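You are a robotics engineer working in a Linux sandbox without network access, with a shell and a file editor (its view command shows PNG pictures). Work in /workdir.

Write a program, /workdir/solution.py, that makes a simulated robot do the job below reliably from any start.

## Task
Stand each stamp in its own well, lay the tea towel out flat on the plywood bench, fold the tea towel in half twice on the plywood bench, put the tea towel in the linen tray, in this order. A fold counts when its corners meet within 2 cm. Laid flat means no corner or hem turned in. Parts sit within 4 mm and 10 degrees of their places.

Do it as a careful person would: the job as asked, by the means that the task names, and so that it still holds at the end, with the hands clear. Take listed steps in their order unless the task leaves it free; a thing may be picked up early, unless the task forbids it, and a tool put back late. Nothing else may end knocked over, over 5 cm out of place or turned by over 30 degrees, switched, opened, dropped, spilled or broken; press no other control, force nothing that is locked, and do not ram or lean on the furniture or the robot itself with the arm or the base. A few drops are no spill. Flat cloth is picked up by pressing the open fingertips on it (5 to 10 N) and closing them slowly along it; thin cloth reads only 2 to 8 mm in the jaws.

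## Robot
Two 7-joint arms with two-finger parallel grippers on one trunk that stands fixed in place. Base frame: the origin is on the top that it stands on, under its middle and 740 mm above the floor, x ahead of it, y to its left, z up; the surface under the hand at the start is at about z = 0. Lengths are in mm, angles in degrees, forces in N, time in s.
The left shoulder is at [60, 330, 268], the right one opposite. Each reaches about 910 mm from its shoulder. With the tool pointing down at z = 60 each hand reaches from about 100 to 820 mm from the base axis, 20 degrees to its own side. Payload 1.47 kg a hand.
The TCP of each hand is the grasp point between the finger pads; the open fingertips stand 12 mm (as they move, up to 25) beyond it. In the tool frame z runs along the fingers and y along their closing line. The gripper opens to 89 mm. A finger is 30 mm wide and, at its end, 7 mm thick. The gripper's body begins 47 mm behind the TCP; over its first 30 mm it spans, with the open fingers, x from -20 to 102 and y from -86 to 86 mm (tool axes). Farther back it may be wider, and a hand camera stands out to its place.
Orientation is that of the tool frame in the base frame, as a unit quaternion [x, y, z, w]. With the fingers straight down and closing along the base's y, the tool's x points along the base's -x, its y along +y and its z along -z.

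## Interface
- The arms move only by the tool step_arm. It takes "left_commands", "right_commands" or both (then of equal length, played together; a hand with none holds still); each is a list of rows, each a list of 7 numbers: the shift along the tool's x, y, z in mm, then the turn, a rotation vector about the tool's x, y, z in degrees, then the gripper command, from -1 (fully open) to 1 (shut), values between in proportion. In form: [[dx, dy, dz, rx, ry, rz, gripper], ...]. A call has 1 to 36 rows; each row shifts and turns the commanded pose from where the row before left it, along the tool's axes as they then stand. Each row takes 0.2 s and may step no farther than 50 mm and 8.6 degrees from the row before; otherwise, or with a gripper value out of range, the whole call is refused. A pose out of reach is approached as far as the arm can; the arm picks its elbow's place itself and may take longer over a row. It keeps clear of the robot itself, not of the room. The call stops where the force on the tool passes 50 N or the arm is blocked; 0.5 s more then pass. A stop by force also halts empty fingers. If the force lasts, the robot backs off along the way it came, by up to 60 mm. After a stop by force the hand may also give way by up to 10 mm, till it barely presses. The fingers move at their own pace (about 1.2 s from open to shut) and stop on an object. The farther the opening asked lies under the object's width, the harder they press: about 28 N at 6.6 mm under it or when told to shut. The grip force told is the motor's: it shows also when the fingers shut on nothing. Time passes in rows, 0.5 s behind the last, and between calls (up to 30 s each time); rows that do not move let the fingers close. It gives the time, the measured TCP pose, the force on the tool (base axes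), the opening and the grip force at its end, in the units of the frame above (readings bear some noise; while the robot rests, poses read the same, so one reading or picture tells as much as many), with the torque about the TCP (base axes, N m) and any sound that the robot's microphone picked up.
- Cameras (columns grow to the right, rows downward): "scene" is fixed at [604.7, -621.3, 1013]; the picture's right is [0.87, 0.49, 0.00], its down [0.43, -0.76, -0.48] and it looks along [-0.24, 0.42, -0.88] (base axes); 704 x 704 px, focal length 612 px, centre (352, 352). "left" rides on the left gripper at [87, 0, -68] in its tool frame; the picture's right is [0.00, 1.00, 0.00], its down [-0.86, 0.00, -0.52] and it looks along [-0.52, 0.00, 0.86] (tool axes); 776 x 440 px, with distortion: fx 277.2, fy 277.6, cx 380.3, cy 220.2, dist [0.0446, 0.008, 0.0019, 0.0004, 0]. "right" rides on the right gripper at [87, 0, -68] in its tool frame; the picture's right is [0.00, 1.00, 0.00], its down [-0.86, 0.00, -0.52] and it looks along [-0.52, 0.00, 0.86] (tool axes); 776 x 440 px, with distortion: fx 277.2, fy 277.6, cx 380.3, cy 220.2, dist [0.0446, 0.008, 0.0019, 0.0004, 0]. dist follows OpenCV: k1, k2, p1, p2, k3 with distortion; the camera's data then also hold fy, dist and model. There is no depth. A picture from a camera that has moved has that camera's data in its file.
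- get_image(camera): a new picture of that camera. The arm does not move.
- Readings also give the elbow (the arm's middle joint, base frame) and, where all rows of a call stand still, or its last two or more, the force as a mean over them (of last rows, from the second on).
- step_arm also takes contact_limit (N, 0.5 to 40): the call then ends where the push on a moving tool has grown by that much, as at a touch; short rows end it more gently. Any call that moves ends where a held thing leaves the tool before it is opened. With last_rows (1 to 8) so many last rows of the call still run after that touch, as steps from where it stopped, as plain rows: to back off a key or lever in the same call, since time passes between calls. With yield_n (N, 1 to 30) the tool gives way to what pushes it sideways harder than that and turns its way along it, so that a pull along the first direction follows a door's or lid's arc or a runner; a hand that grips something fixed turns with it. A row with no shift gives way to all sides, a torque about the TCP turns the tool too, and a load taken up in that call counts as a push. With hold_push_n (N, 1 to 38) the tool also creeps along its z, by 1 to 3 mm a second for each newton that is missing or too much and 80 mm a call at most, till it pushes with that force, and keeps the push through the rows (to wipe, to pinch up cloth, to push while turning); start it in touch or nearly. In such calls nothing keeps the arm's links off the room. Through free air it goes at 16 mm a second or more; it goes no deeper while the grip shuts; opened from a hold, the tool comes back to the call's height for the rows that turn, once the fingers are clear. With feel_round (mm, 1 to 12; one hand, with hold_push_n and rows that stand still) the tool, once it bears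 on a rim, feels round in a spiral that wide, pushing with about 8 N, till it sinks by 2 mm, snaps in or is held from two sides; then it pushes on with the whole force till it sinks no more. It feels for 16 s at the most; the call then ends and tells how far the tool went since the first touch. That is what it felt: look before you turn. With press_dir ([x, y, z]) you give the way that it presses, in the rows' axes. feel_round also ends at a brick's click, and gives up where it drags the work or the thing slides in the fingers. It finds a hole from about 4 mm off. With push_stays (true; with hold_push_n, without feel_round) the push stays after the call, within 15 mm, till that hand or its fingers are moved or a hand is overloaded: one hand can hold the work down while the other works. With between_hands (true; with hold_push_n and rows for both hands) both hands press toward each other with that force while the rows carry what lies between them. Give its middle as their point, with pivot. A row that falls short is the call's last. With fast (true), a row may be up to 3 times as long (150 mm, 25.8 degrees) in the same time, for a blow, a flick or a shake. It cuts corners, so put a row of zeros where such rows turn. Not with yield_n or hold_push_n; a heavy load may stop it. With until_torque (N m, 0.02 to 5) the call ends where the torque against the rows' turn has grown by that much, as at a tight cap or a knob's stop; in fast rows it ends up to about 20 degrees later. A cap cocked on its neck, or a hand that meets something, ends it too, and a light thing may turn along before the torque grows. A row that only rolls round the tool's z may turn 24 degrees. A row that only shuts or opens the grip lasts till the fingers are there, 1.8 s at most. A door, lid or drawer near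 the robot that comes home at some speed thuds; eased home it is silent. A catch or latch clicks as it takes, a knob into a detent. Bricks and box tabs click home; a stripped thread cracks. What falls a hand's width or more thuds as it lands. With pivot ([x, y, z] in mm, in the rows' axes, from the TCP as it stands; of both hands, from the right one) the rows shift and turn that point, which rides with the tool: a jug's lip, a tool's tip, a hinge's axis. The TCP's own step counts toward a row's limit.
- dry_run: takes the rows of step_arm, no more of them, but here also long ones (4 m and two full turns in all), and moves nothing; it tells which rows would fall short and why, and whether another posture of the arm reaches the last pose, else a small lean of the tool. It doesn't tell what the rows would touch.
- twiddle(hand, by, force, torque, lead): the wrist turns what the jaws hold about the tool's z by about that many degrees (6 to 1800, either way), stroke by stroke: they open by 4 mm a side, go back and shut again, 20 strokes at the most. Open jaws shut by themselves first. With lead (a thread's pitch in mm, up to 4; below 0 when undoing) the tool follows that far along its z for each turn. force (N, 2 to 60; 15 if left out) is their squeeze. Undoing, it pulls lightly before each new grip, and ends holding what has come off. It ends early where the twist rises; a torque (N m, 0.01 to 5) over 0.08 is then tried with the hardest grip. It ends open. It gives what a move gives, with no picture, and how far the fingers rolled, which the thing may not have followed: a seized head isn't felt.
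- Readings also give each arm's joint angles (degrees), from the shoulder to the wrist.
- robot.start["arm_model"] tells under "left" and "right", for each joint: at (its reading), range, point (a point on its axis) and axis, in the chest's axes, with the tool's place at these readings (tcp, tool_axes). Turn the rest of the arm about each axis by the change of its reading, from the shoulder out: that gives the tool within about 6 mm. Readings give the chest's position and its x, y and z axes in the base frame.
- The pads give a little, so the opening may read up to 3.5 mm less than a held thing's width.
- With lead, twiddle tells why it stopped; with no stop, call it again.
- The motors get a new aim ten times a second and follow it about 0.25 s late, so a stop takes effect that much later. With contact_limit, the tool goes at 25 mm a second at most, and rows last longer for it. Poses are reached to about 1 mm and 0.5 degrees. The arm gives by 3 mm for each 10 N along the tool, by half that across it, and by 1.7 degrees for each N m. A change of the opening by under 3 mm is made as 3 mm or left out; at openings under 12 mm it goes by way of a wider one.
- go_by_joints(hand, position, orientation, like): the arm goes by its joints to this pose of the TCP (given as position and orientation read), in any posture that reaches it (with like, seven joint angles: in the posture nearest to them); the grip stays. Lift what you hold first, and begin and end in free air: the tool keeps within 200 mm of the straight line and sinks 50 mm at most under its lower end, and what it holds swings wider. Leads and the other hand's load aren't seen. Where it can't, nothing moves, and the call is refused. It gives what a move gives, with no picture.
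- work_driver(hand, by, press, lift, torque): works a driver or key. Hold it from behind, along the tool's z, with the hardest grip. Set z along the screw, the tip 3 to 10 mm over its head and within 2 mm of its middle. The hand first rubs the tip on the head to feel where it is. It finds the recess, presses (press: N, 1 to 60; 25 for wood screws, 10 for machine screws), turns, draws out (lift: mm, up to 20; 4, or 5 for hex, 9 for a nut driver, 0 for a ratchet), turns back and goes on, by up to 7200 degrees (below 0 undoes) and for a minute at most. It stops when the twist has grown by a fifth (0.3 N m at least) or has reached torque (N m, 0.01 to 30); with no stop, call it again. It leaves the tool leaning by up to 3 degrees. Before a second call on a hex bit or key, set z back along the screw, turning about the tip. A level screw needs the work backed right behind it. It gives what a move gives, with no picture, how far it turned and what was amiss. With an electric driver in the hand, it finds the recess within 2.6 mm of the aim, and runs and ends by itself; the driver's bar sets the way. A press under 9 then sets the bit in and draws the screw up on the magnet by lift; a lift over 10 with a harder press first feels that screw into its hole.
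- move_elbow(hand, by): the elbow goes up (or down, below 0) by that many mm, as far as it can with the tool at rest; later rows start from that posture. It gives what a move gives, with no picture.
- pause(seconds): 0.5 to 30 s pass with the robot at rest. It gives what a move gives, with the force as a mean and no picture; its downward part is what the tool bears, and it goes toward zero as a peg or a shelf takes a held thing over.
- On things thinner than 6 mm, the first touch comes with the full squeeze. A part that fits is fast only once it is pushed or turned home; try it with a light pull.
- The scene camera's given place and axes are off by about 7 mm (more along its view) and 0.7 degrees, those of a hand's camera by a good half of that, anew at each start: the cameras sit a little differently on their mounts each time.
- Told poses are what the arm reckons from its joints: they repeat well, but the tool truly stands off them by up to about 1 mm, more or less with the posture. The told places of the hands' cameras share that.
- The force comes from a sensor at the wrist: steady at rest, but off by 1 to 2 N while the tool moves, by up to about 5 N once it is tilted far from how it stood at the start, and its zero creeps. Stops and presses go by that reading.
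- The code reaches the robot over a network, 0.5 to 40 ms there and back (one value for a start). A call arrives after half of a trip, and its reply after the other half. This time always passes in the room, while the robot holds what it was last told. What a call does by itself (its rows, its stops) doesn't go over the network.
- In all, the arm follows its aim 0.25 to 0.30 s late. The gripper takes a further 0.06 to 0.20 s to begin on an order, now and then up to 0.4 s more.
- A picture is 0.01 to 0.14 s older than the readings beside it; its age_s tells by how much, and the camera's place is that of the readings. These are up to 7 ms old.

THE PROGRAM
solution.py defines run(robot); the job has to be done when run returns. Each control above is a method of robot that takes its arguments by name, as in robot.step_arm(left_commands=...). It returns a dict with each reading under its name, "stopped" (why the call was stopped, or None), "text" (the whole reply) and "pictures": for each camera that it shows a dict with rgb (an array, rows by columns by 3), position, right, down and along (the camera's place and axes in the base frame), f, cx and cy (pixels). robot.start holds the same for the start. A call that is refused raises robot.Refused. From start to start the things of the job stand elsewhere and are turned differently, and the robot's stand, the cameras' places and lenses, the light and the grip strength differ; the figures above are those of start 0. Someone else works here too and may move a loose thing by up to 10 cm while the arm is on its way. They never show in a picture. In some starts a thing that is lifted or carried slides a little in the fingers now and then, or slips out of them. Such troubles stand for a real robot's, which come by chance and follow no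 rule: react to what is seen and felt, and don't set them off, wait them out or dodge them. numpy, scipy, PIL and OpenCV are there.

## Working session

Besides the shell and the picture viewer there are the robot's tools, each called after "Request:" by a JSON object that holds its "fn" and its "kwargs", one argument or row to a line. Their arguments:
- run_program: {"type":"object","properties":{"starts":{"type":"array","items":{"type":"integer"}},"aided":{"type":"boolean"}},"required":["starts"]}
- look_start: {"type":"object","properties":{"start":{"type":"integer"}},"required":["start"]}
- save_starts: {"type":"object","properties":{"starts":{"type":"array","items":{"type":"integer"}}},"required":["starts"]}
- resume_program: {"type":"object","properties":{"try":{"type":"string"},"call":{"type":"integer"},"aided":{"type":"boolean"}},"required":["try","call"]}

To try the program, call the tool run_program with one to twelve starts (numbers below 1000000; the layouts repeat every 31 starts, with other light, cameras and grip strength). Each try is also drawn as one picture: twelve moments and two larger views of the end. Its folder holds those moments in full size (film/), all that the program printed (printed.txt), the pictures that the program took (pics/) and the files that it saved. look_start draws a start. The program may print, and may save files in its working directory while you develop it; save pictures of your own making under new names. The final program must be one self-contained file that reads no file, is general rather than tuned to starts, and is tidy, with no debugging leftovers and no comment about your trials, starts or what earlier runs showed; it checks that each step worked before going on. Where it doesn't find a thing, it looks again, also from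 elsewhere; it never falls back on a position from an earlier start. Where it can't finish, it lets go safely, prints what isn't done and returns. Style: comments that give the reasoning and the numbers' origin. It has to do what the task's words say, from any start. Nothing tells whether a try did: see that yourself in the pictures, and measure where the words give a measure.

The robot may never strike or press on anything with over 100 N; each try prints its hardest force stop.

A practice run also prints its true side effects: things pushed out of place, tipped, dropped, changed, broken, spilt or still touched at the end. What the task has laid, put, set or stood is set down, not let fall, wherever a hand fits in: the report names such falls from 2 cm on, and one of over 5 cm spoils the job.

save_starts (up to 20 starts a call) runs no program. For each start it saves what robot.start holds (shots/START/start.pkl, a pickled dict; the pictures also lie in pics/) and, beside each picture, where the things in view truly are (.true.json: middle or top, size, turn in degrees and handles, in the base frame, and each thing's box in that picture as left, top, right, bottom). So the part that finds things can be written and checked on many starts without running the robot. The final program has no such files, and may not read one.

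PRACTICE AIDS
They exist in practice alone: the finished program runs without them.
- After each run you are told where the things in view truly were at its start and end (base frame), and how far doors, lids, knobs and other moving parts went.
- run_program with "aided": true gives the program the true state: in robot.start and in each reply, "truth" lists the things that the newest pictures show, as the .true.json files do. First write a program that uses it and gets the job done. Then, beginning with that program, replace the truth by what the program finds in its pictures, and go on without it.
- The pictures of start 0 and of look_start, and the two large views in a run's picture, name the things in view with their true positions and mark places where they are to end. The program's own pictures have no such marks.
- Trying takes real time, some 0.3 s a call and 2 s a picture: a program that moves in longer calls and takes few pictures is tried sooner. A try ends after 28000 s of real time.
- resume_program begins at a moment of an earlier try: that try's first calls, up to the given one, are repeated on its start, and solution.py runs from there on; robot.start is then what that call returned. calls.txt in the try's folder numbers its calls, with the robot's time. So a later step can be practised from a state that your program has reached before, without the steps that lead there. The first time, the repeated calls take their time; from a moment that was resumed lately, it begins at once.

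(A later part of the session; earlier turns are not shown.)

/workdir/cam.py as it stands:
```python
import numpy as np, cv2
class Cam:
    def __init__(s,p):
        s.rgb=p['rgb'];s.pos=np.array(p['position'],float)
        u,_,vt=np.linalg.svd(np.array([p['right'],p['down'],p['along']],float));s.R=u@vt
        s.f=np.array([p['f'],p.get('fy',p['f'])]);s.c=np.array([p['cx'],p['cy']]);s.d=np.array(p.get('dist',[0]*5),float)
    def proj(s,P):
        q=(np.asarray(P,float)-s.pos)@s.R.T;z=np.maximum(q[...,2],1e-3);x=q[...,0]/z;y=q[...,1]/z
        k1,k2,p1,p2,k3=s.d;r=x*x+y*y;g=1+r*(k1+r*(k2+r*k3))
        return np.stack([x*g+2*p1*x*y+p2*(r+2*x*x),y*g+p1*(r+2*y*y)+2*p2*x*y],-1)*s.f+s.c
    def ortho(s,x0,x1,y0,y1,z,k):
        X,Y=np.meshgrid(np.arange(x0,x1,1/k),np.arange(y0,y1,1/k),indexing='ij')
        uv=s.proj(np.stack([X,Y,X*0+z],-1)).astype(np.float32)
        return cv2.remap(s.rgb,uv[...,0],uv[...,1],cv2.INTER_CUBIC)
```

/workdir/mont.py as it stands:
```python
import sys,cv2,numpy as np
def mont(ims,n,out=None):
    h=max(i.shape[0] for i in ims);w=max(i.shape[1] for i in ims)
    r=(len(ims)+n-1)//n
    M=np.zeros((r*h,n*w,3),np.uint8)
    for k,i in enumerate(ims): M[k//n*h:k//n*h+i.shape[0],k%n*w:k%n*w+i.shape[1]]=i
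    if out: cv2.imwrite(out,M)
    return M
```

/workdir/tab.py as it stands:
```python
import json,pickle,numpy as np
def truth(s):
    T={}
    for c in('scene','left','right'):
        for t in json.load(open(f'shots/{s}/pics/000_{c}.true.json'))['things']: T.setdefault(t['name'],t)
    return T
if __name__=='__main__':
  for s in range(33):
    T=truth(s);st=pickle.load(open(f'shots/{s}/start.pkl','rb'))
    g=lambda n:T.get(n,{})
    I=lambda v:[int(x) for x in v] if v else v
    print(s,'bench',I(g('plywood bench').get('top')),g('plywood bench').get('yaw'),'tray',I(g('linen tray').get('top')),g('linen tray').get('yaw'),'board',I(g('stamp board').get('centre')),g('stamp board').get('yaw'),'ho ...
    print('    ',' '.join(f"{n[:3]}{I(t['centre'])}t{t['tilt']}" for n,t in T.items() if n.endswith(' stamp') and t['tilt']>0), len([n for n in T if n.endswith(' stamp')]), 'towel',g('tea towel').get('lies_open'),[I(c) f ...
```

View /workdir/v/a.jpg

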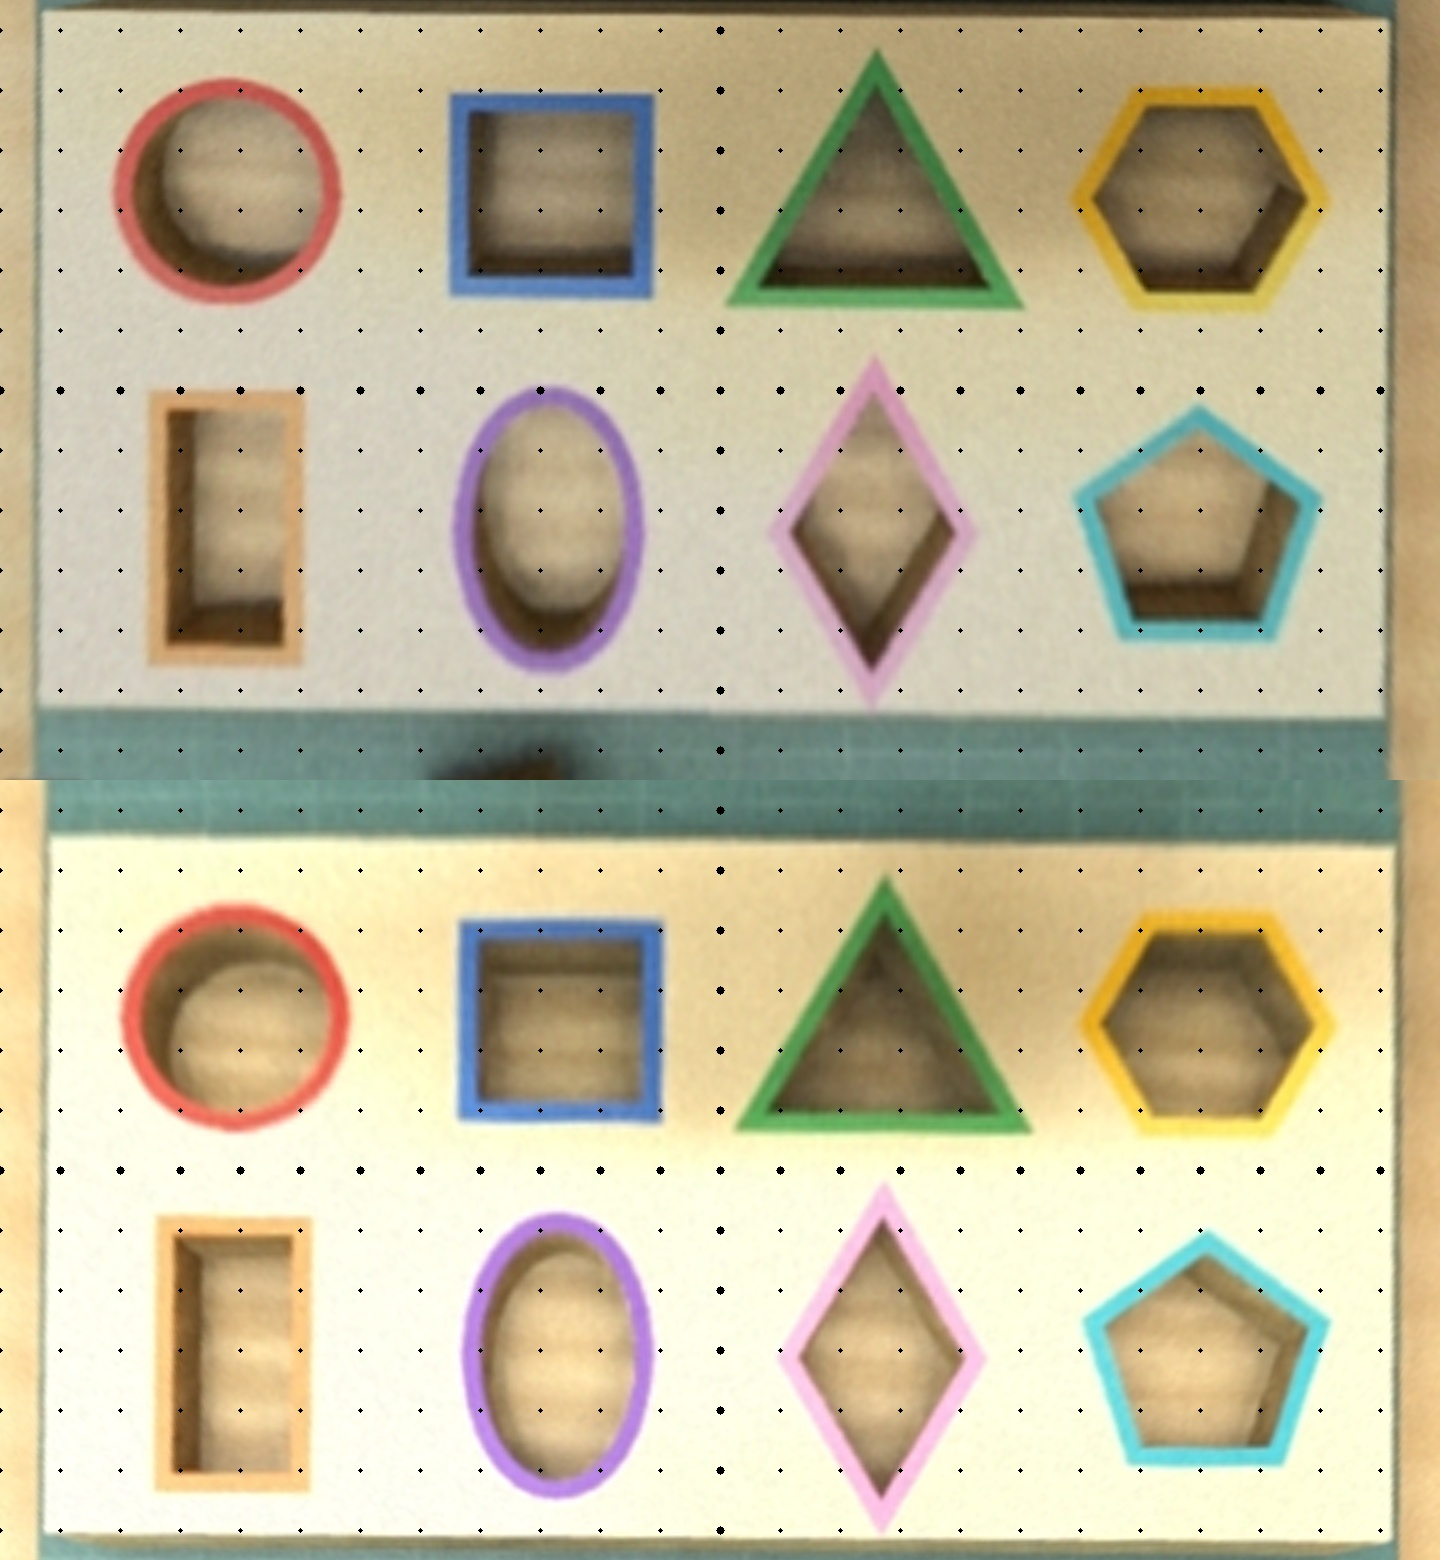

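```bash
cd /workdir; python3 -c "
from tab import *
print(truth(6)['linen tray']); print(truth(2).keys())"
mkdir -p x; cat > x/lib.py <<'E'
import numpy as np, pickle, time, cv2
from scipy.spatial.transform import Rotation as Rot
R0=np.diag([-1.,1,-1])
SH={'left':np.array([60.,330]),'right':np.array([60.,-330])}
def frame(yaw,pitch=0,roll=0): return Rot.from_euler('ZYX',[yaw,pitch,roll],degrees=True).as_matrix()@R0
def near(a,ref,per=360): return ref+(a-ref+per/2)%per-per/2
def az(h,p): d=np.array(p[:2])-SH[h]; return np.degrees(np.arctan2(d[1],d[0]))
class B:
    def __init__(s,robot):
        s.r=robot;s.last=robot.start;s.log=[]
        s.w={h:(0. if s.last[h+'_gripper_force']>10 else s.last[h+'_gripper_width']) for h in SH}
    def pose(s,h): return np.array(s.last[h+'_position']),Rot.from_quat(s.last[h+'_orientation']).as_matrix()
    def st(s,h):
        p,R=s.pose(h);e=Rot.from_matrix(R@R0).as_euler('ZYX',degrees=True)
        j=s.last[h+'_joint angles'][6]
        e[0]=near(e[0],az(h,p)-180+(j if h=='left' else -j))
        return np.array([*p,*e,s.w[h]])
    def wp(s,h,p,yaw,w=None,pitch=0,roll=0):
        return np.array([*p,near(yaw,az(h,p)-180),pitch,roll,s.w[h] if w is None else w],float)
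    def move(s,paths,v=40,tag='',**k):
        cur={h:s.st(h) for h in paths};pts={h:[] for h in paths}
        for i in range(len(next(iter(paths.values())))):
            n=1
            for h in paths:
                d=paths[h][i]-cur[h];n=max(n,np.linalg.norm(d[:3])/v,np.abs(d[3:6]).sum()/8.4)
            n=int(np.ceil(n))
            for h in paths:
                pts[h]+=[cur[h]+(paths[h][i]-cur[h])*(j+1)/n for j in range(n)];cur[h]=paths[h][i]
        t=time.time()
        while len(pts[h]):
            cmd={}
            for h in paths:
                p,R=s.pose(h);rows=[]
                for q in pts[h][:36]:
                    Rq=frame(*q[3:6]);w=Rot.from_matrix(R.T@Rq).as_rotvec(degrees=True);d=R.T@(q[:3]-p)
                    w*=min(1,8.55/max(1e-6,np.linalg.norm(w)));d*=min(1,49.5/max(1e-6,np.linalg.norm(d)))
                    rows.append([*map(float,d),*map(float,w),float(np.clip(1-2*q[6]/89,-1,1))]);p=p+R@d;R=R@Rot.from_rotvec(w,degrees=True).as_matrix();s.w[h]=q[6]
                cmd[h+'_commands']=rows;pts[h]=pts[h][36:]
            s.last=s.r.step_arm(**cmd,**k)
            if s.last['stopped']: break
        s.show(paths,tag,t)
    def show(s,hs,tag,t):
        print(tag,'t',s.last['time'],round(time.time()-t,1),s.last['stopped'] or '',*[f"{h[0]}{np.round(s.st(h)[:4],1).tolist()} w{s.last[h+'_gripper_width']} F{s.last[h+'_force']}" for h in hs])
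    def still(s,ws,tag='',**k):
        t=time.time()
        s.last=s.r.step_arm(**{h+'_commands':[[0,0,0,0,0,0,float(np.clip(1-2*w/89,-1,1))] for w in ws[h]] for h in ws},**k)
        for h in ws: s.w[h]=ws[h][-1]
        s.show(ws,tag,t)
    def pic(s,c,tag=''):
        r=s.r.get_image(camera=c);p=dict(r['pictures'][c])
        T={t['name']:t for t in r.get('truth') or []}
        s.log.append(dict(cam=c,pic=p,left=s.pose('left'),right=s.pose('right'),truth=T,tag=tag))
        t=T.get('tea towel')
        if t: print('  pic',len(s.log)-1,c,tag,'open',t['lies_open'],'top',t['top_z'],np.array(t['own_corners']).astype(int).tolist())
        pickle.dump(s.log,open('log.pkl','wb'))
        return T
    def pinch(s,tg,w=50,f=7,zup=90):
        s.move({h:[s.wp(h,[*p,zup],y,w),s.wp(h,[*p,32],y,w)] for h,(p,y) in tg.items()},tag='down')
        s.still({h:[w]*5 for h in tg},hold_push_n=f,tag='press')
        s.still({h:list(np.linspace(w,0,9)[1:])+[0,0] for h in tg},hold_push_n=f,tag='close')
E
cat > x/e.py <<'E'
def run(robot):
    b=B(robot)
    T=b.pic('scene');C=np.array(T['tea towel']['own_corners'])
    b.move({'right':[b.wp('right',[380,-330,300],-90)]})
    p=C[1][:2]+[-18,0]
    b.move({'left':[b.wp('left',[*p,200],-90,50)]});b.pic('left')
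    b.pinch({'left':(p,-90)});b.pic('left');b.pic('scene')
    b.move({'left':[b.wp('left',[*p,150],-90)]},v=25);b.pic('scene')
    b.move({'left':[b.wp('left',[420,0,350],-90)]},v=25);b.pic('scene')
    b.move({'left':[b.wp('left',[420,0,540],-90)]},v=25);b.pic('scene');b.pic('right')
    b.move({'left':[b.wp('left',[420,0,400],-90),b.wp('left',[300,0,200],-90),b.wp('left',[150,100,50],-90)]},v=25);b.pic('scene')
    b.still({'left':[60]*3})
    b.move({'left':[b.wp('left',[150,100,150],-90),b.wp('left',[350,300,250],-90)]});b.pic('scene')
E
cat x/lib.py x/e.py > solution.py
cat > show.py <<'E'
import sys,pickle,glob
from mont import *
from cam import *
# show.py run n [idx...]   crops scene pictures round the towel's area
d=sorted(glob.glob(f'runs/{int(sys.argv[1]):03d}_*'))[0];L=pickle.load(open(d+'/log.pkl','rb'))
idx=[int(a) for a in sys.argv[3:]] or range(len(L))
ims=[]
for i in idx:
    l=L[i];im=l['pic']['rgb'][...,::-1]
    if l['cam']=='scene':
        c=Cam(l['pic']);u=c.proj([370,-70,60]);r=int(c.f[0]*370/np.linalg.norm(c.pos-[370,-70,60]))
        im=cv2.resize(cv2.getRectSubPix(np.ascontiguousarray(im),(2*r,2*r),tuple(u)),(440,440),interpolation=cv2.INTER_CUBIC)
    else: im=im[:,168:608]
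    im=im.copy();cv2.putText(im,f"{i} {l['tag']}",(5,22),0,.7,(0,0,255),2);ims.append(im)
mont(ims,int(sys.argv[2]),'v/a.jpg')
E
```

```text
{'name': 'linen tray', 'centre': [335.0, -369.0, 13.0], 'size': [215.0, 285.0, 25.0], 'yaw': 84.0, 'tilt': 0, 'foot_top_z': [0.0, 25.0], 'box': [77, 274, 272, 415]}
dict_keys(['round stamp', 'square stamp', 'triangle stamp', 'hexagon stamp', 'oblong stamp', 'oval stamp', 'diamond stamp', 'pentagon stamp', 'tea towel', 'linen tray', 'stamp holder', 'stamp board'])
```

Request:
{"fn": "run_program", "kwargs": {
  "starts": [16],
  "aided": true
}}

```text
start 16: the program ran to its end; ended at 40 s after 21 calls; force stops 0; side effects: none; picture: runs/004_start16/film.png
truly, at the start (base frame, mm): round stamp middle [499.0, 248.0, 35.0], turned 170.0 degrees; square stamp middle [487.0, 167.0, 35.0], turned -49.0 degrees; triangle stamp middle [543.0, 445.0, 26.0], turned -36.0 degrees; hexagon stamp middle [585.0, 133.0, 35.0], turned 12.0 degrees; oblong stamp middle [565.0, 283.0, 35.0], turned -105.0 degrees; oval stamp middle [528.0, 108.0, 26.0], turned 132.0 degrees; diamond stamp middle [581.0, 225.0, 35.0], turned 90.0 degrees; pentagon stamp middle [503.0, 295.0, 35.0], turned 175.0 degrees; tea towel middle [391.0, -99.0, 12.0], its own corners [[552.0, -70.0, 1.0], [483.0, 11.0, 35.0], [230.0, -67.0, 1.0], [286.0, -173.0, 1.0]], 41% lying open; plywood bench top [236.0, -90.0, 0.0], turned 90.0 degrees; linen tray top [458.0, -445.0, 4.0], turned 104.0 degrees; stamp holder middle [386.0, 255.0, 18.0], turned 90.0 degrees; stamp board middle [456.0, 255.0, 5.0], turned 90.0 degrees
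truly, at the end (base frame, mm): round stamp middle [499.0, 248.0, 35.0], turned 170.0 degrees; square stamp middle [487.0, 167.0, 35.0], turned -49.0 degrees; triangle stamp middle [543.0, 445.0, 26.0], turned -36.0 degrees; hexagon stamp middle [585.0, 133.0, 35.0], turned 12.0 degrees; oblong stamp middle [565.0, 283.0, 35.0], turned -105.0 degrees; oval stamp middle [528.0, 108.0, 26.0], turned 132.0 degrees; diamond stamp middle [581.0, 225.0, 35.0], turned 90.0 degrees; pentagon stamp middle [503.0, 295.0, 35.0], turned 175.0 degrees; tea towel middle [253.0, -6.0, 19.0], its own corners [[241.0, 28.0, 1.0], [80.0, 75.0, 1.0], [192.0, -28.0, 6.0], [377.0, -77.0, 2.0]], 31% lying open; linen tray top [458.0, -445.0, 4.0], turned 104.0 degrees; stamp holder middle [386.0, 255.0, 18.0], turned 90.0 degrees; stamp board middle [456.0, 255.0, 5.0], turned 90.0 degrees; linen tray middle [458.0, -445.0, 13.0], turned 104.0 degrees
  pic 0 scene  open 0.41 top 47.0 [[552, -70, 1], [483, 11, 35], [230, -67, 1], [286, -173, 1]]
 t 2.9 2.9  r[380.1, -330.5, 300.0, -90.0] w88.8 F[-0.2, 0.0, 0.1]
 t 10.6 8.1  l[465.1, 11.4, 199.0, -90.0] w49.5 F[0.1, -0.1, -0.4]
  pic 1 left  open 0.41 top 47.0 [[552, -70, 1], [483, 11, 35], [230, -67, 1], [286, -173, 1]]
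down t 12.2 3.1  l[465.2, 11.2, 31.8, -90.0] w49.5 F[-0.3, 0.0, 0.2]
press t 13.7 4.7  l[466.6, 10.4, 24.8, -90.0] w50.1 F[-1.2, 1.3, 7.0]
close t 23.0 32.5  l[467.3, 10.3, 27.2, -90.0] w4.8 F[-0.5, -0.4, 6.3]
  pic 2 left  open 0.41 top 48.0 [[552, -71, 1], [468, 17, 38], [230, -68, 1], [286, -173, 1]]
  pic 3 scene  open 0.41 top 48.0 [[552, -71, 1], [468, 17, 38], [230, -68, 1], [286, -173, 1]]
 t 24.7 6.8  l[464.0, 11.7, 145.9, -90.0] w4.8 F[-0.1, -0.1, -0.9]
  pic 4 scene  open 0.37 top 157.0 [[558, -57, 1], [465, 21, 157], [270, -57, 1], [291, -172, 1]]
 t 27.1 12.6  l[419.5, -0.5, 349.6, -90.0] w4.8 F[0.1, 0.1, -0.7]
  pic 5 scene  open 0.13 top 361.0 [[420, 35, 106], [421, 9, 361], [392, 15, 96], [426, -84, 1]]
 t 29.2 11.3  l[419.5, 0.4, 524.1, -90.1] w4.8 F[0.3, -0.3, -0.8]
  pic 6 scene  open 0.13 top 535.0 [[407, 46, 283], [420, 9, 535], [381, 15, 268], [448, -91, 167]]
  pic 7 right  open 0.13 top 535.0 [[406, 45, 283], [420, 9, 535], [381, 15, 268], [447, -91, 167]]
 t 34.9 25.5  l[149.1, 100.9, 49.7, -90.0] w4.8 F[0.1, 0.1, 0.0]
  pic 8 scene  open 0.28 top 62.0 [[241, 29, 1], [149, 108, 62], [191, -25, 8], [377, -77, 4]]
 t 36.9 6.0  l[149.1, 101.1, 49.5, -90.0] w60.0 F[0.1, 0.0, 0.1]
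 t 39.7 6.6  l[350.3, 301.8, 249.6, -90.0] w60.0 F[0.2, -0.1, -0.2]
  pic 9 scene  open 0.31 top 56.0 [[241, 28, 1], [80, 75, 1], [192, -28, 6], [377, -77, 2]]
```

```bash
cd /workdir; python3 show.py 4 4
```

```text
(no output)
```

View /workdir/v/a.jpg

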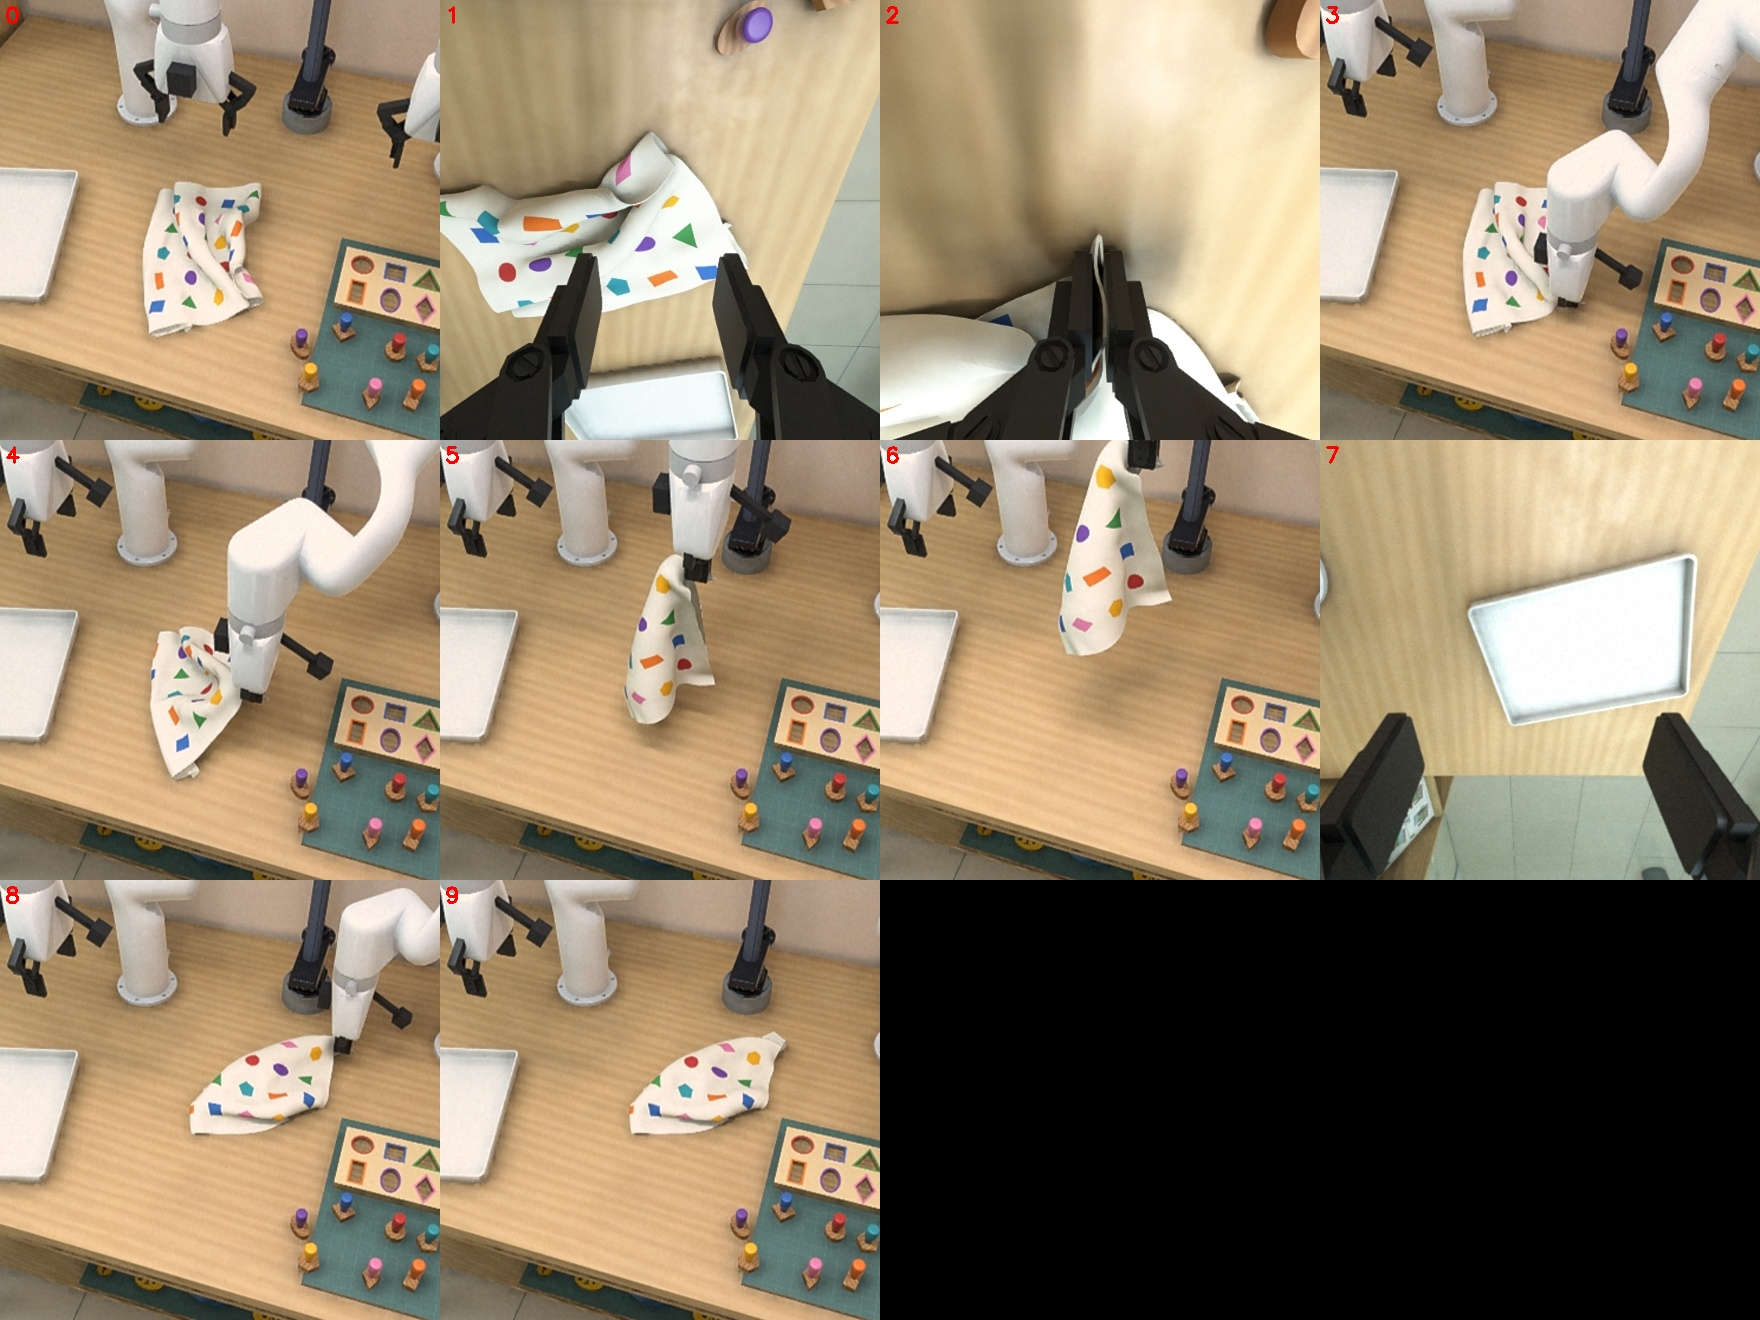

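```bash
cd /workdir; cat > fit.py <<'E'
from tab import *
import numpy as np
def boxd(P,c,yaw,sz):
    a=np.radians(yaw);d=P-np.array(c[:2]);u=np.abs(np.stack([d[...,0]*np.cos(a)+d[...,1]*np.sin(a),-d[...,0]*np.sin(a)+d[...,1]*np.cos(a)],-1))-np.array(sz)/2
    return np.linalg.norm(np.maximum(u,0),axis=-1)+np.minimum(u.max(-1),0)
t=np.linspace(-150,150,16);o=np.ones(16)*150
S=np.concatenate([np.c_[t,o],np.c_[t,-o],np.c_[o,t],np.c_[-o,t]])
for s in range(31):
    T=truth(s);tr=T['linen tray'];c=tr.get('top') or tr['centre'];b=T['stamp board']['centre']
    out=[]
    for xmin in (90,150,200):
      best=(-99,)
      for yaw in range(-30,31,5):
        a=np.radians(yaw);Q=S@np.array([[np.cos(a),np.sin(a)],[-np.sin(a),np.cos(a)]])
        X,Y=np.meshgrid(np.arange(220,460,10),np.arange(-200,100,5));P=np.stack([X,Y],-1).reshape(-1,1,2)+Q
        d=np.minimum(boxd(P,c,tr['yaw'],[215,285]),boxd(P,b,90,[250,320])).min(1)
        d[(P[...,0].min(1)<xmin)|(P[...,0].max(1)>b[0]+180)]=-99
        k=d.argmax()
        if d[k]>best[0]: best=(round(d[k]),yaw,X.ravel()[k],Y.ravel()[k])
      out.append([int(v) for v in best])
    print(s,out)
E
python3 fit.py
```

```text
0 [[90, 0, 240, -60], [80, 0, 300, -50], [75, 0, 360, -50]]
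1 [[95, 0, 240, -15], [81, 0, 300, -5], [70, 0, 350, 10]]
2 [[38, 0, 240, -10], [38, 0, 300, -10], [38, 0, 360, -10]]
3 [[58, 0, 430, -130], [58, 0, 430, -130], [58, 0, 430, -130]]
4 [[39, 0, 240, -60], [39, 0, 300, -60], [39, 0, 360, -60]]
5 [[80, 0, 430, -50], [80, 0, 430, -50], [80, 0, 430, -50]]
6 [[40, 0, 380, -60], [40, 0, 380, -60], [40, 0, 380, -60]]
7 [[85, 0, 240, -155], [81, 5, 320, -165], [80, 0, 350, -150]]
8 [[25, -5, 300, -45], [25, 0, 300, -45], [25, 0, 350, -45]]
9 [[39, 0, 240, -60], [35, 0, 300, -55], [30, 0, 350, -50]]
10 [[50, 0, 240, -125], [40, 0, 300, -110], [39, 0, 360, -110]]
11 [[70, 0, 240, -90], [65, 0, 300, -85], [60, 0, 350, -80]]
12 [[46, 0, 240, -70], [46, 0, 300, -70], [46, 0, 360, -70]]
13 [[57, 0, 240, -80], [50, 0, 300, -70], [45, 0, 350, -65]]
14 [[45, 0, 240, -15], [44, 0, 300, -15], [40, 0, 350, -15]]
15 [[95, 0, 240, -115], [85, 0, 300, -110], [80, 0, 350, -100]]
16 [[88, 0, 240, -110], [80, 0, 300, -100], [75, 0, 350, -95]]
17 [[75, 0, 240, -145], [75, 0, 300, -145], [75, 0, 350, -145]]
18 [[90, 0, 240, -10], [85, 0, 300, -5], [85, 0, 350, -5]]
19 [[80, 0, 240, -50], [68, 0, 300, -40], [63, 0, 350, -35]]
20 [[6, -5, 400, -35], [6, -5, 400, -35], [6, -5, 400, -35]]
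21 [[51, -5, 280, -70], [51, -5, 340, -75], [51, -10, 450, -95]]
22 [[86, -5, 450, -20], [86, -5, 450, -20], [86, -5, 450, -20]]
23 [[66, 0, 240, -140], [65, 0, 300, -135], [65, 0, 350, -135]]
24 [[90, 0, 240, -110], [73, 0, 300, -95], [69, 0, 350, -90]]
25 [[8, 0, 250, -80], [8, 0, 310, -80], [8, 0, 350, -80]]
26 [[100, 0, 240, -70], [95, 0, 300, -65], [95, 0, 350, -65]]
27 [[50, 0, 240, 30], [50, 0, 300, 30], [50, 0, 350, 30]]
28 [[20, 0, 240, -40], [7, 5, 320, -40], [5, 0, 350, -25]]
29 [[50, 0, 240, -20], [39, 0, 300, -10], [30, 0, 350, 0]]
30 [[96, 0, 240, -70], [90, 0, 300, -60], [85, 0, 350, -55]]
```

```bash
cd /workdir; python3 - <<'E'
s=open('x/lib.py').read()
s=s.replace("s.still({h:list(np.linspace(w,0,9)[1:])+[0,0] for h in tg},hold_push_n=f,tag='close')","s.still({h:[0] for h in tg},hold_push_n=f,tag='close')")
s=s.replace("{h:[w]*5 for h in tg}","{h:[w]*3 for h in tg}").replace("[*p,32]","[*p,29]")
open('x/lib.py','w').write(s)
E
cat > x/e.py <<'E'
def run(robot):
    b=B(robot);W=b.wp
    T=b.pic('scene');C=np.array(T['tea towel']['own_corners'])
    pl=C[1][:2]+[-15,-10];pr=C[2][:2]+[15,25]
    b.move({'right':[W('right',[*pr,200],0,50)],'left':[W('left',[*pl,200],180,50)]},v=48);b.pic('left');b.pic('right')
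    b.pinch({'left':(pl,180),'right':(pr,0)});b.pic('left');b.pic('right')
    def both(ps,d=130,**k):
        b.move({'left':[W('left',[350+d,y,z],180) for y,z in ps],'right':[W('right',[350-d,y,z],0) for y,z in ps]},**k)
    both([(-30,150),(-150,360)],v=35);b.pic('scene')
    both([(-230,350),(-200,270),(-100,150),(20,50),(50,30)],v=30);b.pic('scene')
    b.still({'left':[40],'right':[40]})
    both([(60,60),(60,150)]);b.pic('scene')
    b.move({'right':[W('right',[330,-100,300],0,89)],'left':[W('left',[400,300,250],180,89)]},v=48);b.pic('right');b.pic('scene')
E
cat x/lib.py x/e.py > solution.py
```

```text
(no output)
```

Request:
{"fn": "run_program", "kwargs": {
  "starts": [16],
  "aided": true
}}

```text
start 16: the program ran to its end; ended at 25 s after 19 calls; force stops 0; side effects: none; picture: runs/005_start16/film.png
truly, at the start (base frame, mm): round stamp middle [499.0, 248.0, 35.0], turned 170.0 degrees; square stamp middle [487.0, 167.0, 35.0], turned -49.0 degrees; triangle stamp middle [543.0, 445.0, 26.0], turned -36.0 degrees; hexagon stamp middle [585.0, 133.0, 35.0], turned 12.0 degrees; oblong stamp middle [565.0, 283.0, 35.0], turned -105.0 degrees; oval stamp middle [528.0, 108.0, 26.0], turned 132.0 degrees; diamond stamp middle [581.0, 225.0, 35.0], turned 90.0 degrees; pentagon stamp middle [503.0, 295.0, 35.0], turned 175.0 degrees; tea towel middle [391.0, -99.0, 12.0], its own corners [[552.0, -70.0, 1.0], [483.0, 11.0, 35.0], [230.0, -67.0, 1.0], [286.0, -173.0, 1.0]], 41% lying open; plywood bench top [236.0, -90.0, 0.0], turned 90.0 degrees; linen tray top [458.0, -445.0, 4.0], turned 104.0 degrees; stamp holder middle [386.0, 255.0, 18.0], turned 90.0 degrees; stamp board middle [456.0, 255.0, 5.0], turned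 90.0 degrees
truly, at the end (base frame, mm): round stamp middle [499.0, 248.0, 35.0], turned 170.0 degrees; square stamp middle [487.0, 167.0, 35.0], turned -49.0 degrees; triangle stamp middle [543.0, 445.0, 26.0], turned -36.0 degrees; hexagon stamp middle [585.0, 133.0, 35.0], turned 12.0 degrees; oblong stamp middle [565.0, 283.0, 35.0], turned -105.0 degrees; oval stamp middle [528.0, 108.0, 26.0], turned 132.0 degrees; diamond stamp middle [581.0, 225.0, 35.0], turned 90.0 degrees; pentagon stamp middle [503.0, 295.0, 35.0], turned 175.0 degrees; tea towel middle [353.0, -158.0, 11.0], its own corners [[570.0, -145.0, 1.0], [434.0, -117.0, 8.0], [152.0, -146.0, 1.0], [303.0, -137.0, 1.0]], 31% lying open; plywood bench top [236.0, -90.0, 0.0], turned 90.0 degrees; linen tray top [458.0, -445.0, 4.0], turned 104.0 degrees; stamp holder middle [386.0, 255.0, 18.0], turned 90.0 degrees; stamp board middle [456.0, 255.0, 5.0], turned 90.0 degrees
  pic 0 scene  open 0.41 top 47.0 [[552, -70, 1], [483, 11, 35], [230, -67, 1], [286, -173, 1]]
 t 5.6 5.6  r[244.4, -41.4, 199.6, 0.2] w48.9 F[-0.1, -0.4, -0.1] l[468.4, 1.1, 200.1, -180.0] w50.1 F[0.0, 0.2, -0.2]
  pic 1 left  open 0.41 top 47.0 [[552, -70, 1], [483, 11, 35], [230, -67, 1], [286, -173, 1]]
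  pic 2 right  open 0.41 top 47.0 [[552, -70, 1], [483, 11, 35], [230, -67, 1], [286, -173, 1]]
down t 7.2 2.8  l[468.4, 0.8, 28.3, -180.1] w50.1 F[-0.1, 0.2, -0.1] r[245.1, -42.1, 29.2, 0.3] w48.9 F[0.1, 0.1, 0.0]
press t 8.4 4.3  l[469.4, 0.5, 25.9, -180.0] w50.4 F[-0.6, 1.0, 7.5] r[245.7, -42.0, 24.6, 0.2] w49.5 F[-1.7, -1.4, 8.7]
close t 13.9 30.8  l[470.2, -0.6, 28.8, -180.0] w5.7 F[0.2, -0.3, 7.1] r[246.1, -41.5, 27.2, 0.0] w2.7 F[-0.9, -0.6, 7.1]
  pic 3 left  open 0.43 top 42.0 [[553, -69, 1], [476, 1, 18], [235, -46, 0], [286, -173, 1]]
  pic 4 right  open 0.43 top 42.0 [[552, -69, 1], [476, 1, 18], [235, -46, 0], [286, -173, 1]]
 t 17.0 18.2  l[478.6, -146.5, 348.0, -180.0] w3.3 F[-0.2, -0.1, -0.5] r[220.5, -150.7, 357.7, 0.0] w2.4 F[0.2, -0.2, -0.3]
  pic 5 scene  open 0.13 top 364.0 [[611, -88, 126], [484, -146, 337], [202, -149, 317], [347, -157, 7]]
 t 17.9 4.8  l[478.1, -147.6, 347.1, -180.0] w3.3 F[-0.1, -0.3, -0.6] r[220.0, -176.6, 355.0, 0.0] w2.4 F[0.3, 0.0, 0.0]
  pic 6 scene  open 0.14 top 361.0 [[568, -60, 122], [484, -147, 336], [201, -175, 314], [349, -174, 6]]
 t 19.3 7.4  l[478.1, -147.7, 347.1, -180.0] w40.5 F[0.0, -0.2, -0.2] r[220.1, -176.6, 354.7, 0.0] w39.6 F[0.0, -0.1, 0.0]
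 t 22.8 5.3  l[480.4, 60.1, 150.2, -179.9] w40.5 F[0.1, 0.3, -0.5] r[220.0, 60.0, 149.9, 0.0] w39.6 F[0.1, -0.1, 0.2]
  pic 7 scene  open 0.31 top 38.0 [[570, -145, 1], [434, -117, 8], [152, -146, 1], [303, -137, 1]]
 t 25.4 3.1  r[329.8, -99.6, 299.5, 0.0] w88.8 F[0.0, -0.2, 0.0] l[400.8, 300.1, 250.8, -180.0] w88.8 F[0.1, -0.1, 0.0]
  pic 8 right  open 0.31 top 38.0 [[570, -145, 1], [434, -117, 8], [152, -146, 1], [303, -137, 1]]
  pic 9 scene  open 0.31 top 38.0 [[570, -145, 1], [434, -117, 8], [152, -146, 1], [303, -137, 1]]
```

```bash
cd /workdir; python3 show.py 5 4
```

```text
(no output)
```

View /workdir/v/a.jpg

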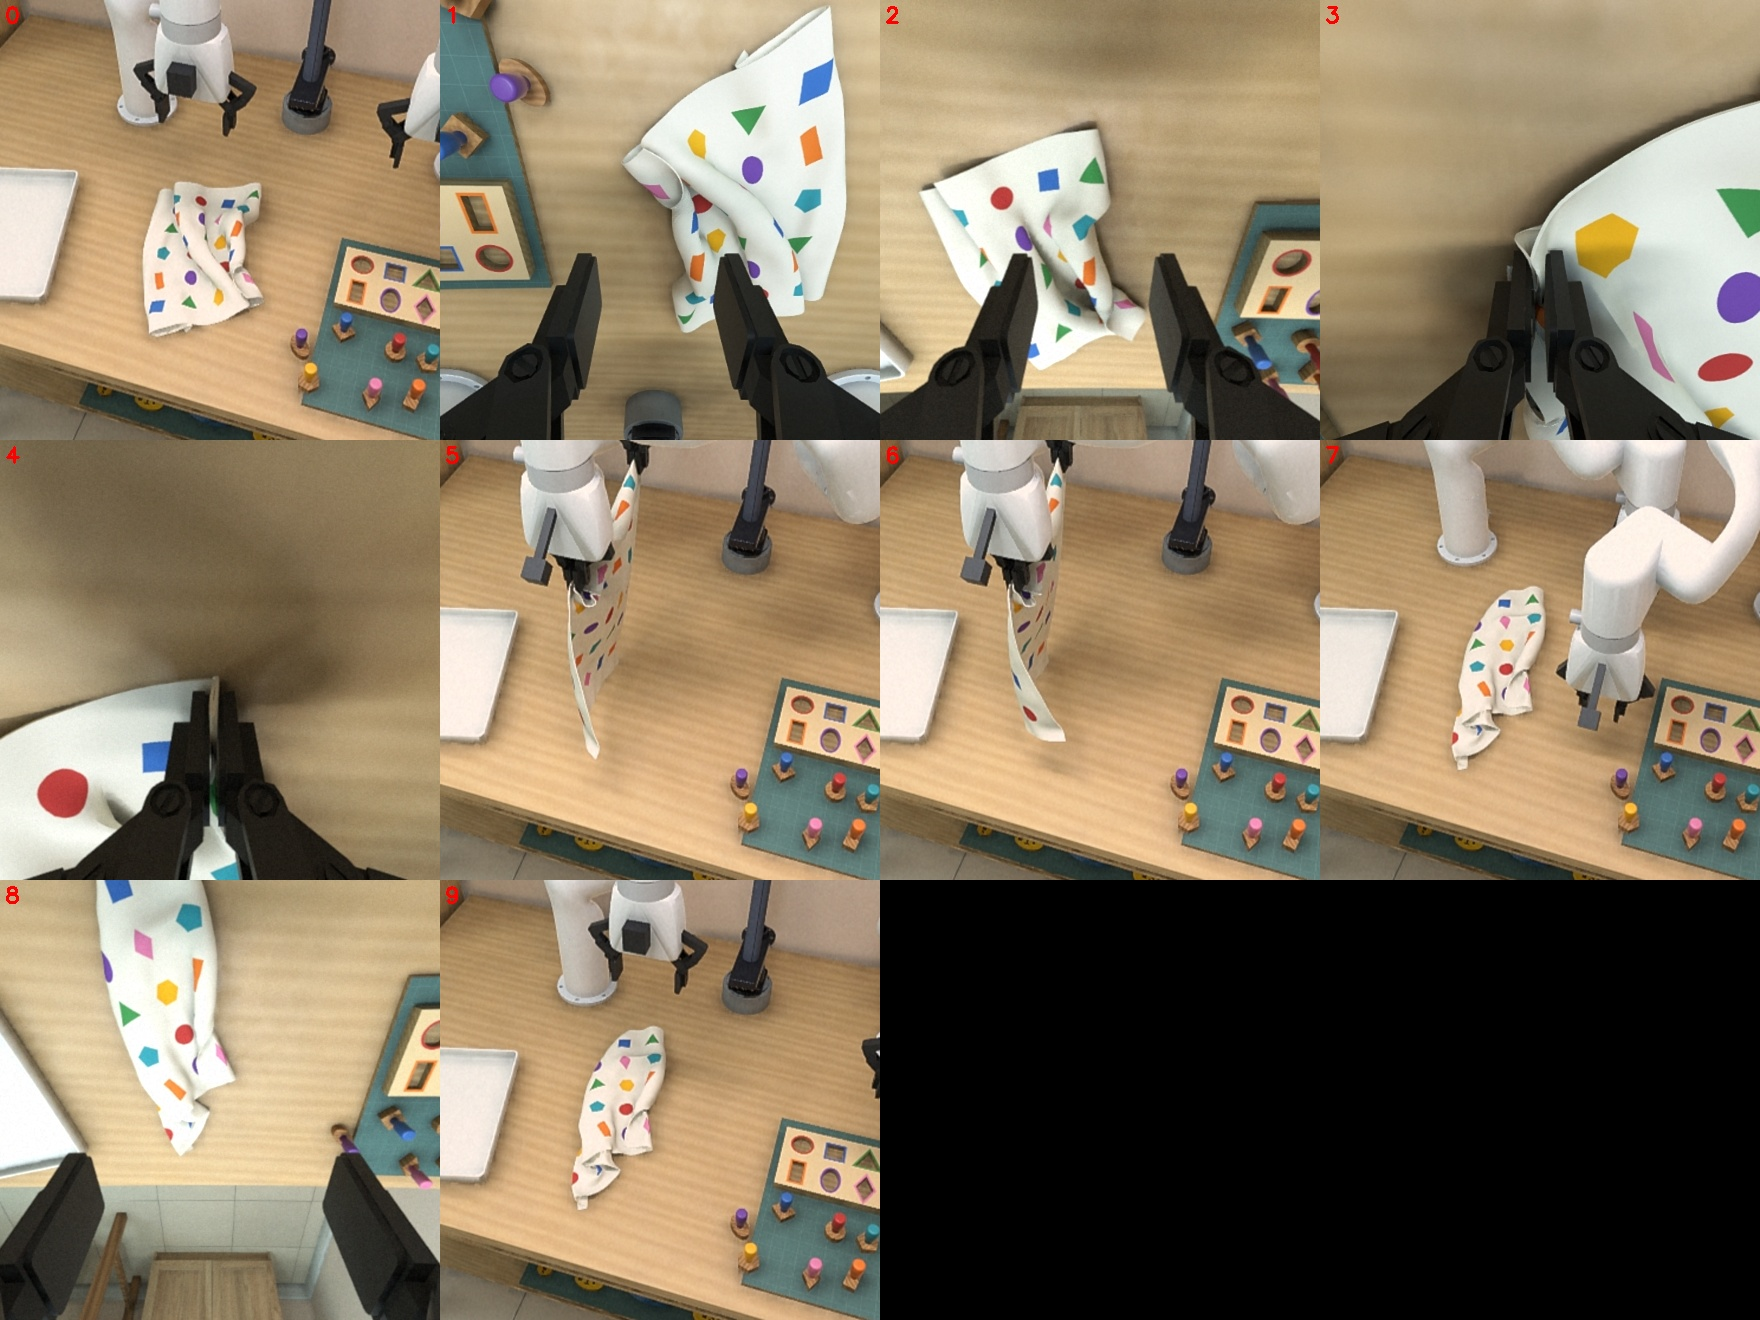

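```bash
cd /workdir; cat >> x/lib.py <<'E'
def unit(v): v=np.array(v,float); return v/np.linalg.norm(v)
def ang(v): return np.degrees(np.arctan2(v[1],v[0]))
def pick_yaw(h,p,yaw,turn=0,p2=None):
    c=[yaw+180*k for k in range(-4,3)]
    return min(c,key=lambda y:max(abs(y-az(h,p)+180),abs(y+turn-az(h,p if p2 is None else p2)+180)))
def A(p,z,yaw,w,pitch=0,roll=0): return np.array([p[0],p[1],z,yaw,pitch,roll,w],float)
def pinch(b,tg,w,f=7,rows=1):
    b.move({h:[A(p,110,y,w),A(p,29,y,w)] for h,(p,y) in tg.items()},tag='down',v=45)
    b.still({h:[w]*3 for h in tg},hold_push_n=f,tag='press')
    b.still({h:[0] for h in tg},hold_push_n=f,tag='close')
def corners(b,tag):
    return np.array(b.pic('scene',tag)['tea towel']['own_corners'])[:,:2]
def cycle(b,pl,pr,yc,w):
    u=unit(pl-pr);turn=near(90-ang(u),0);d=np.linalg.norm(pl-pr)
    P={'left':pl,'right':pr};S={'left':1,'right':-1}
    Y={h:pick_yaw(h,P[h],ang(u),turn,[350,yc+140*S[h]]) for h in P}
    b.move({h:[A(P[h],170,Y[h],w)] for h in P},v=48)
    pinch(b,{h:(P[h],Y[h]) for h in P},w);b.pic('left');b.pic('right')
    m=(pl+pr)/2;way={h:[] for h in P}
    for f,z in((0,80),(.3,200),(.65,290),(1,345)):
        c=m+(np.array([470,yc])-m)*f;a=np.radians(ang(u)+turn*f)
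        for h in P: way[h].append(A(c+S[h]*d/2*np.array([np.cos(a),np.sin(a)]),z,Y[h]+turn*f,0))
    b.move(way,v=35,tag='lift')
    b.move({h:[A([470,yc+S[h]*150],345,Y[h]+turn,0)] for h in P},v=5,contact_limit=4,tag='stretch')
    b.pic('scene','hang')
    d=b.st('left')[1]-b.st('right')[1]-6
    b.move({h:[A([x,yc+S[h]*d/2],z,Y[h]+turn,0) for x,z in((520,335),(480,290),(260,70),(215,36))] for h in P},v=25,tag='lay')
    b.pic('scene','laid')
    b.move({h:[A([212,yc+S[h]*d/2],36,Y[h]+turn,45),A([209,yc+S[h]*d/2],38,Y[h]+turn,45)] for h in P},v=1,tag='open')
    b.move({h:[A([200,yc+S[h]*d/2],100,Y[h]+turn,45),A([330,S[h]*300],250,Y[h]+turn,45)] for h in P},v=45,tag='away')
E
cat > x/e.py <<'E'
def run(robot):
    b=B(robot)
    C=corners(b,'start');yc=-85
    cycle(b,C[1]+[-15,-5],C[2]+[15,25],yc,40)
    C=corners(b,'c1')
    a,c=(C[0],C[3]) if C[0][1]>C[3][1] else (C[3],C[0])
    u=unit(a-c);n=np.array([-u[1],u[0]])
    cycle(b,a-u*18+n*24,c+u*18+n*24,yc,36)
    C=corners(b,'c2')
    b.move({'right':[b.wp('right',[400,yc,280],0,89)]},v=48);b.pic('right')
E
cat x/lib.py x/e.py > solution.py
```

```text
(no output)
```

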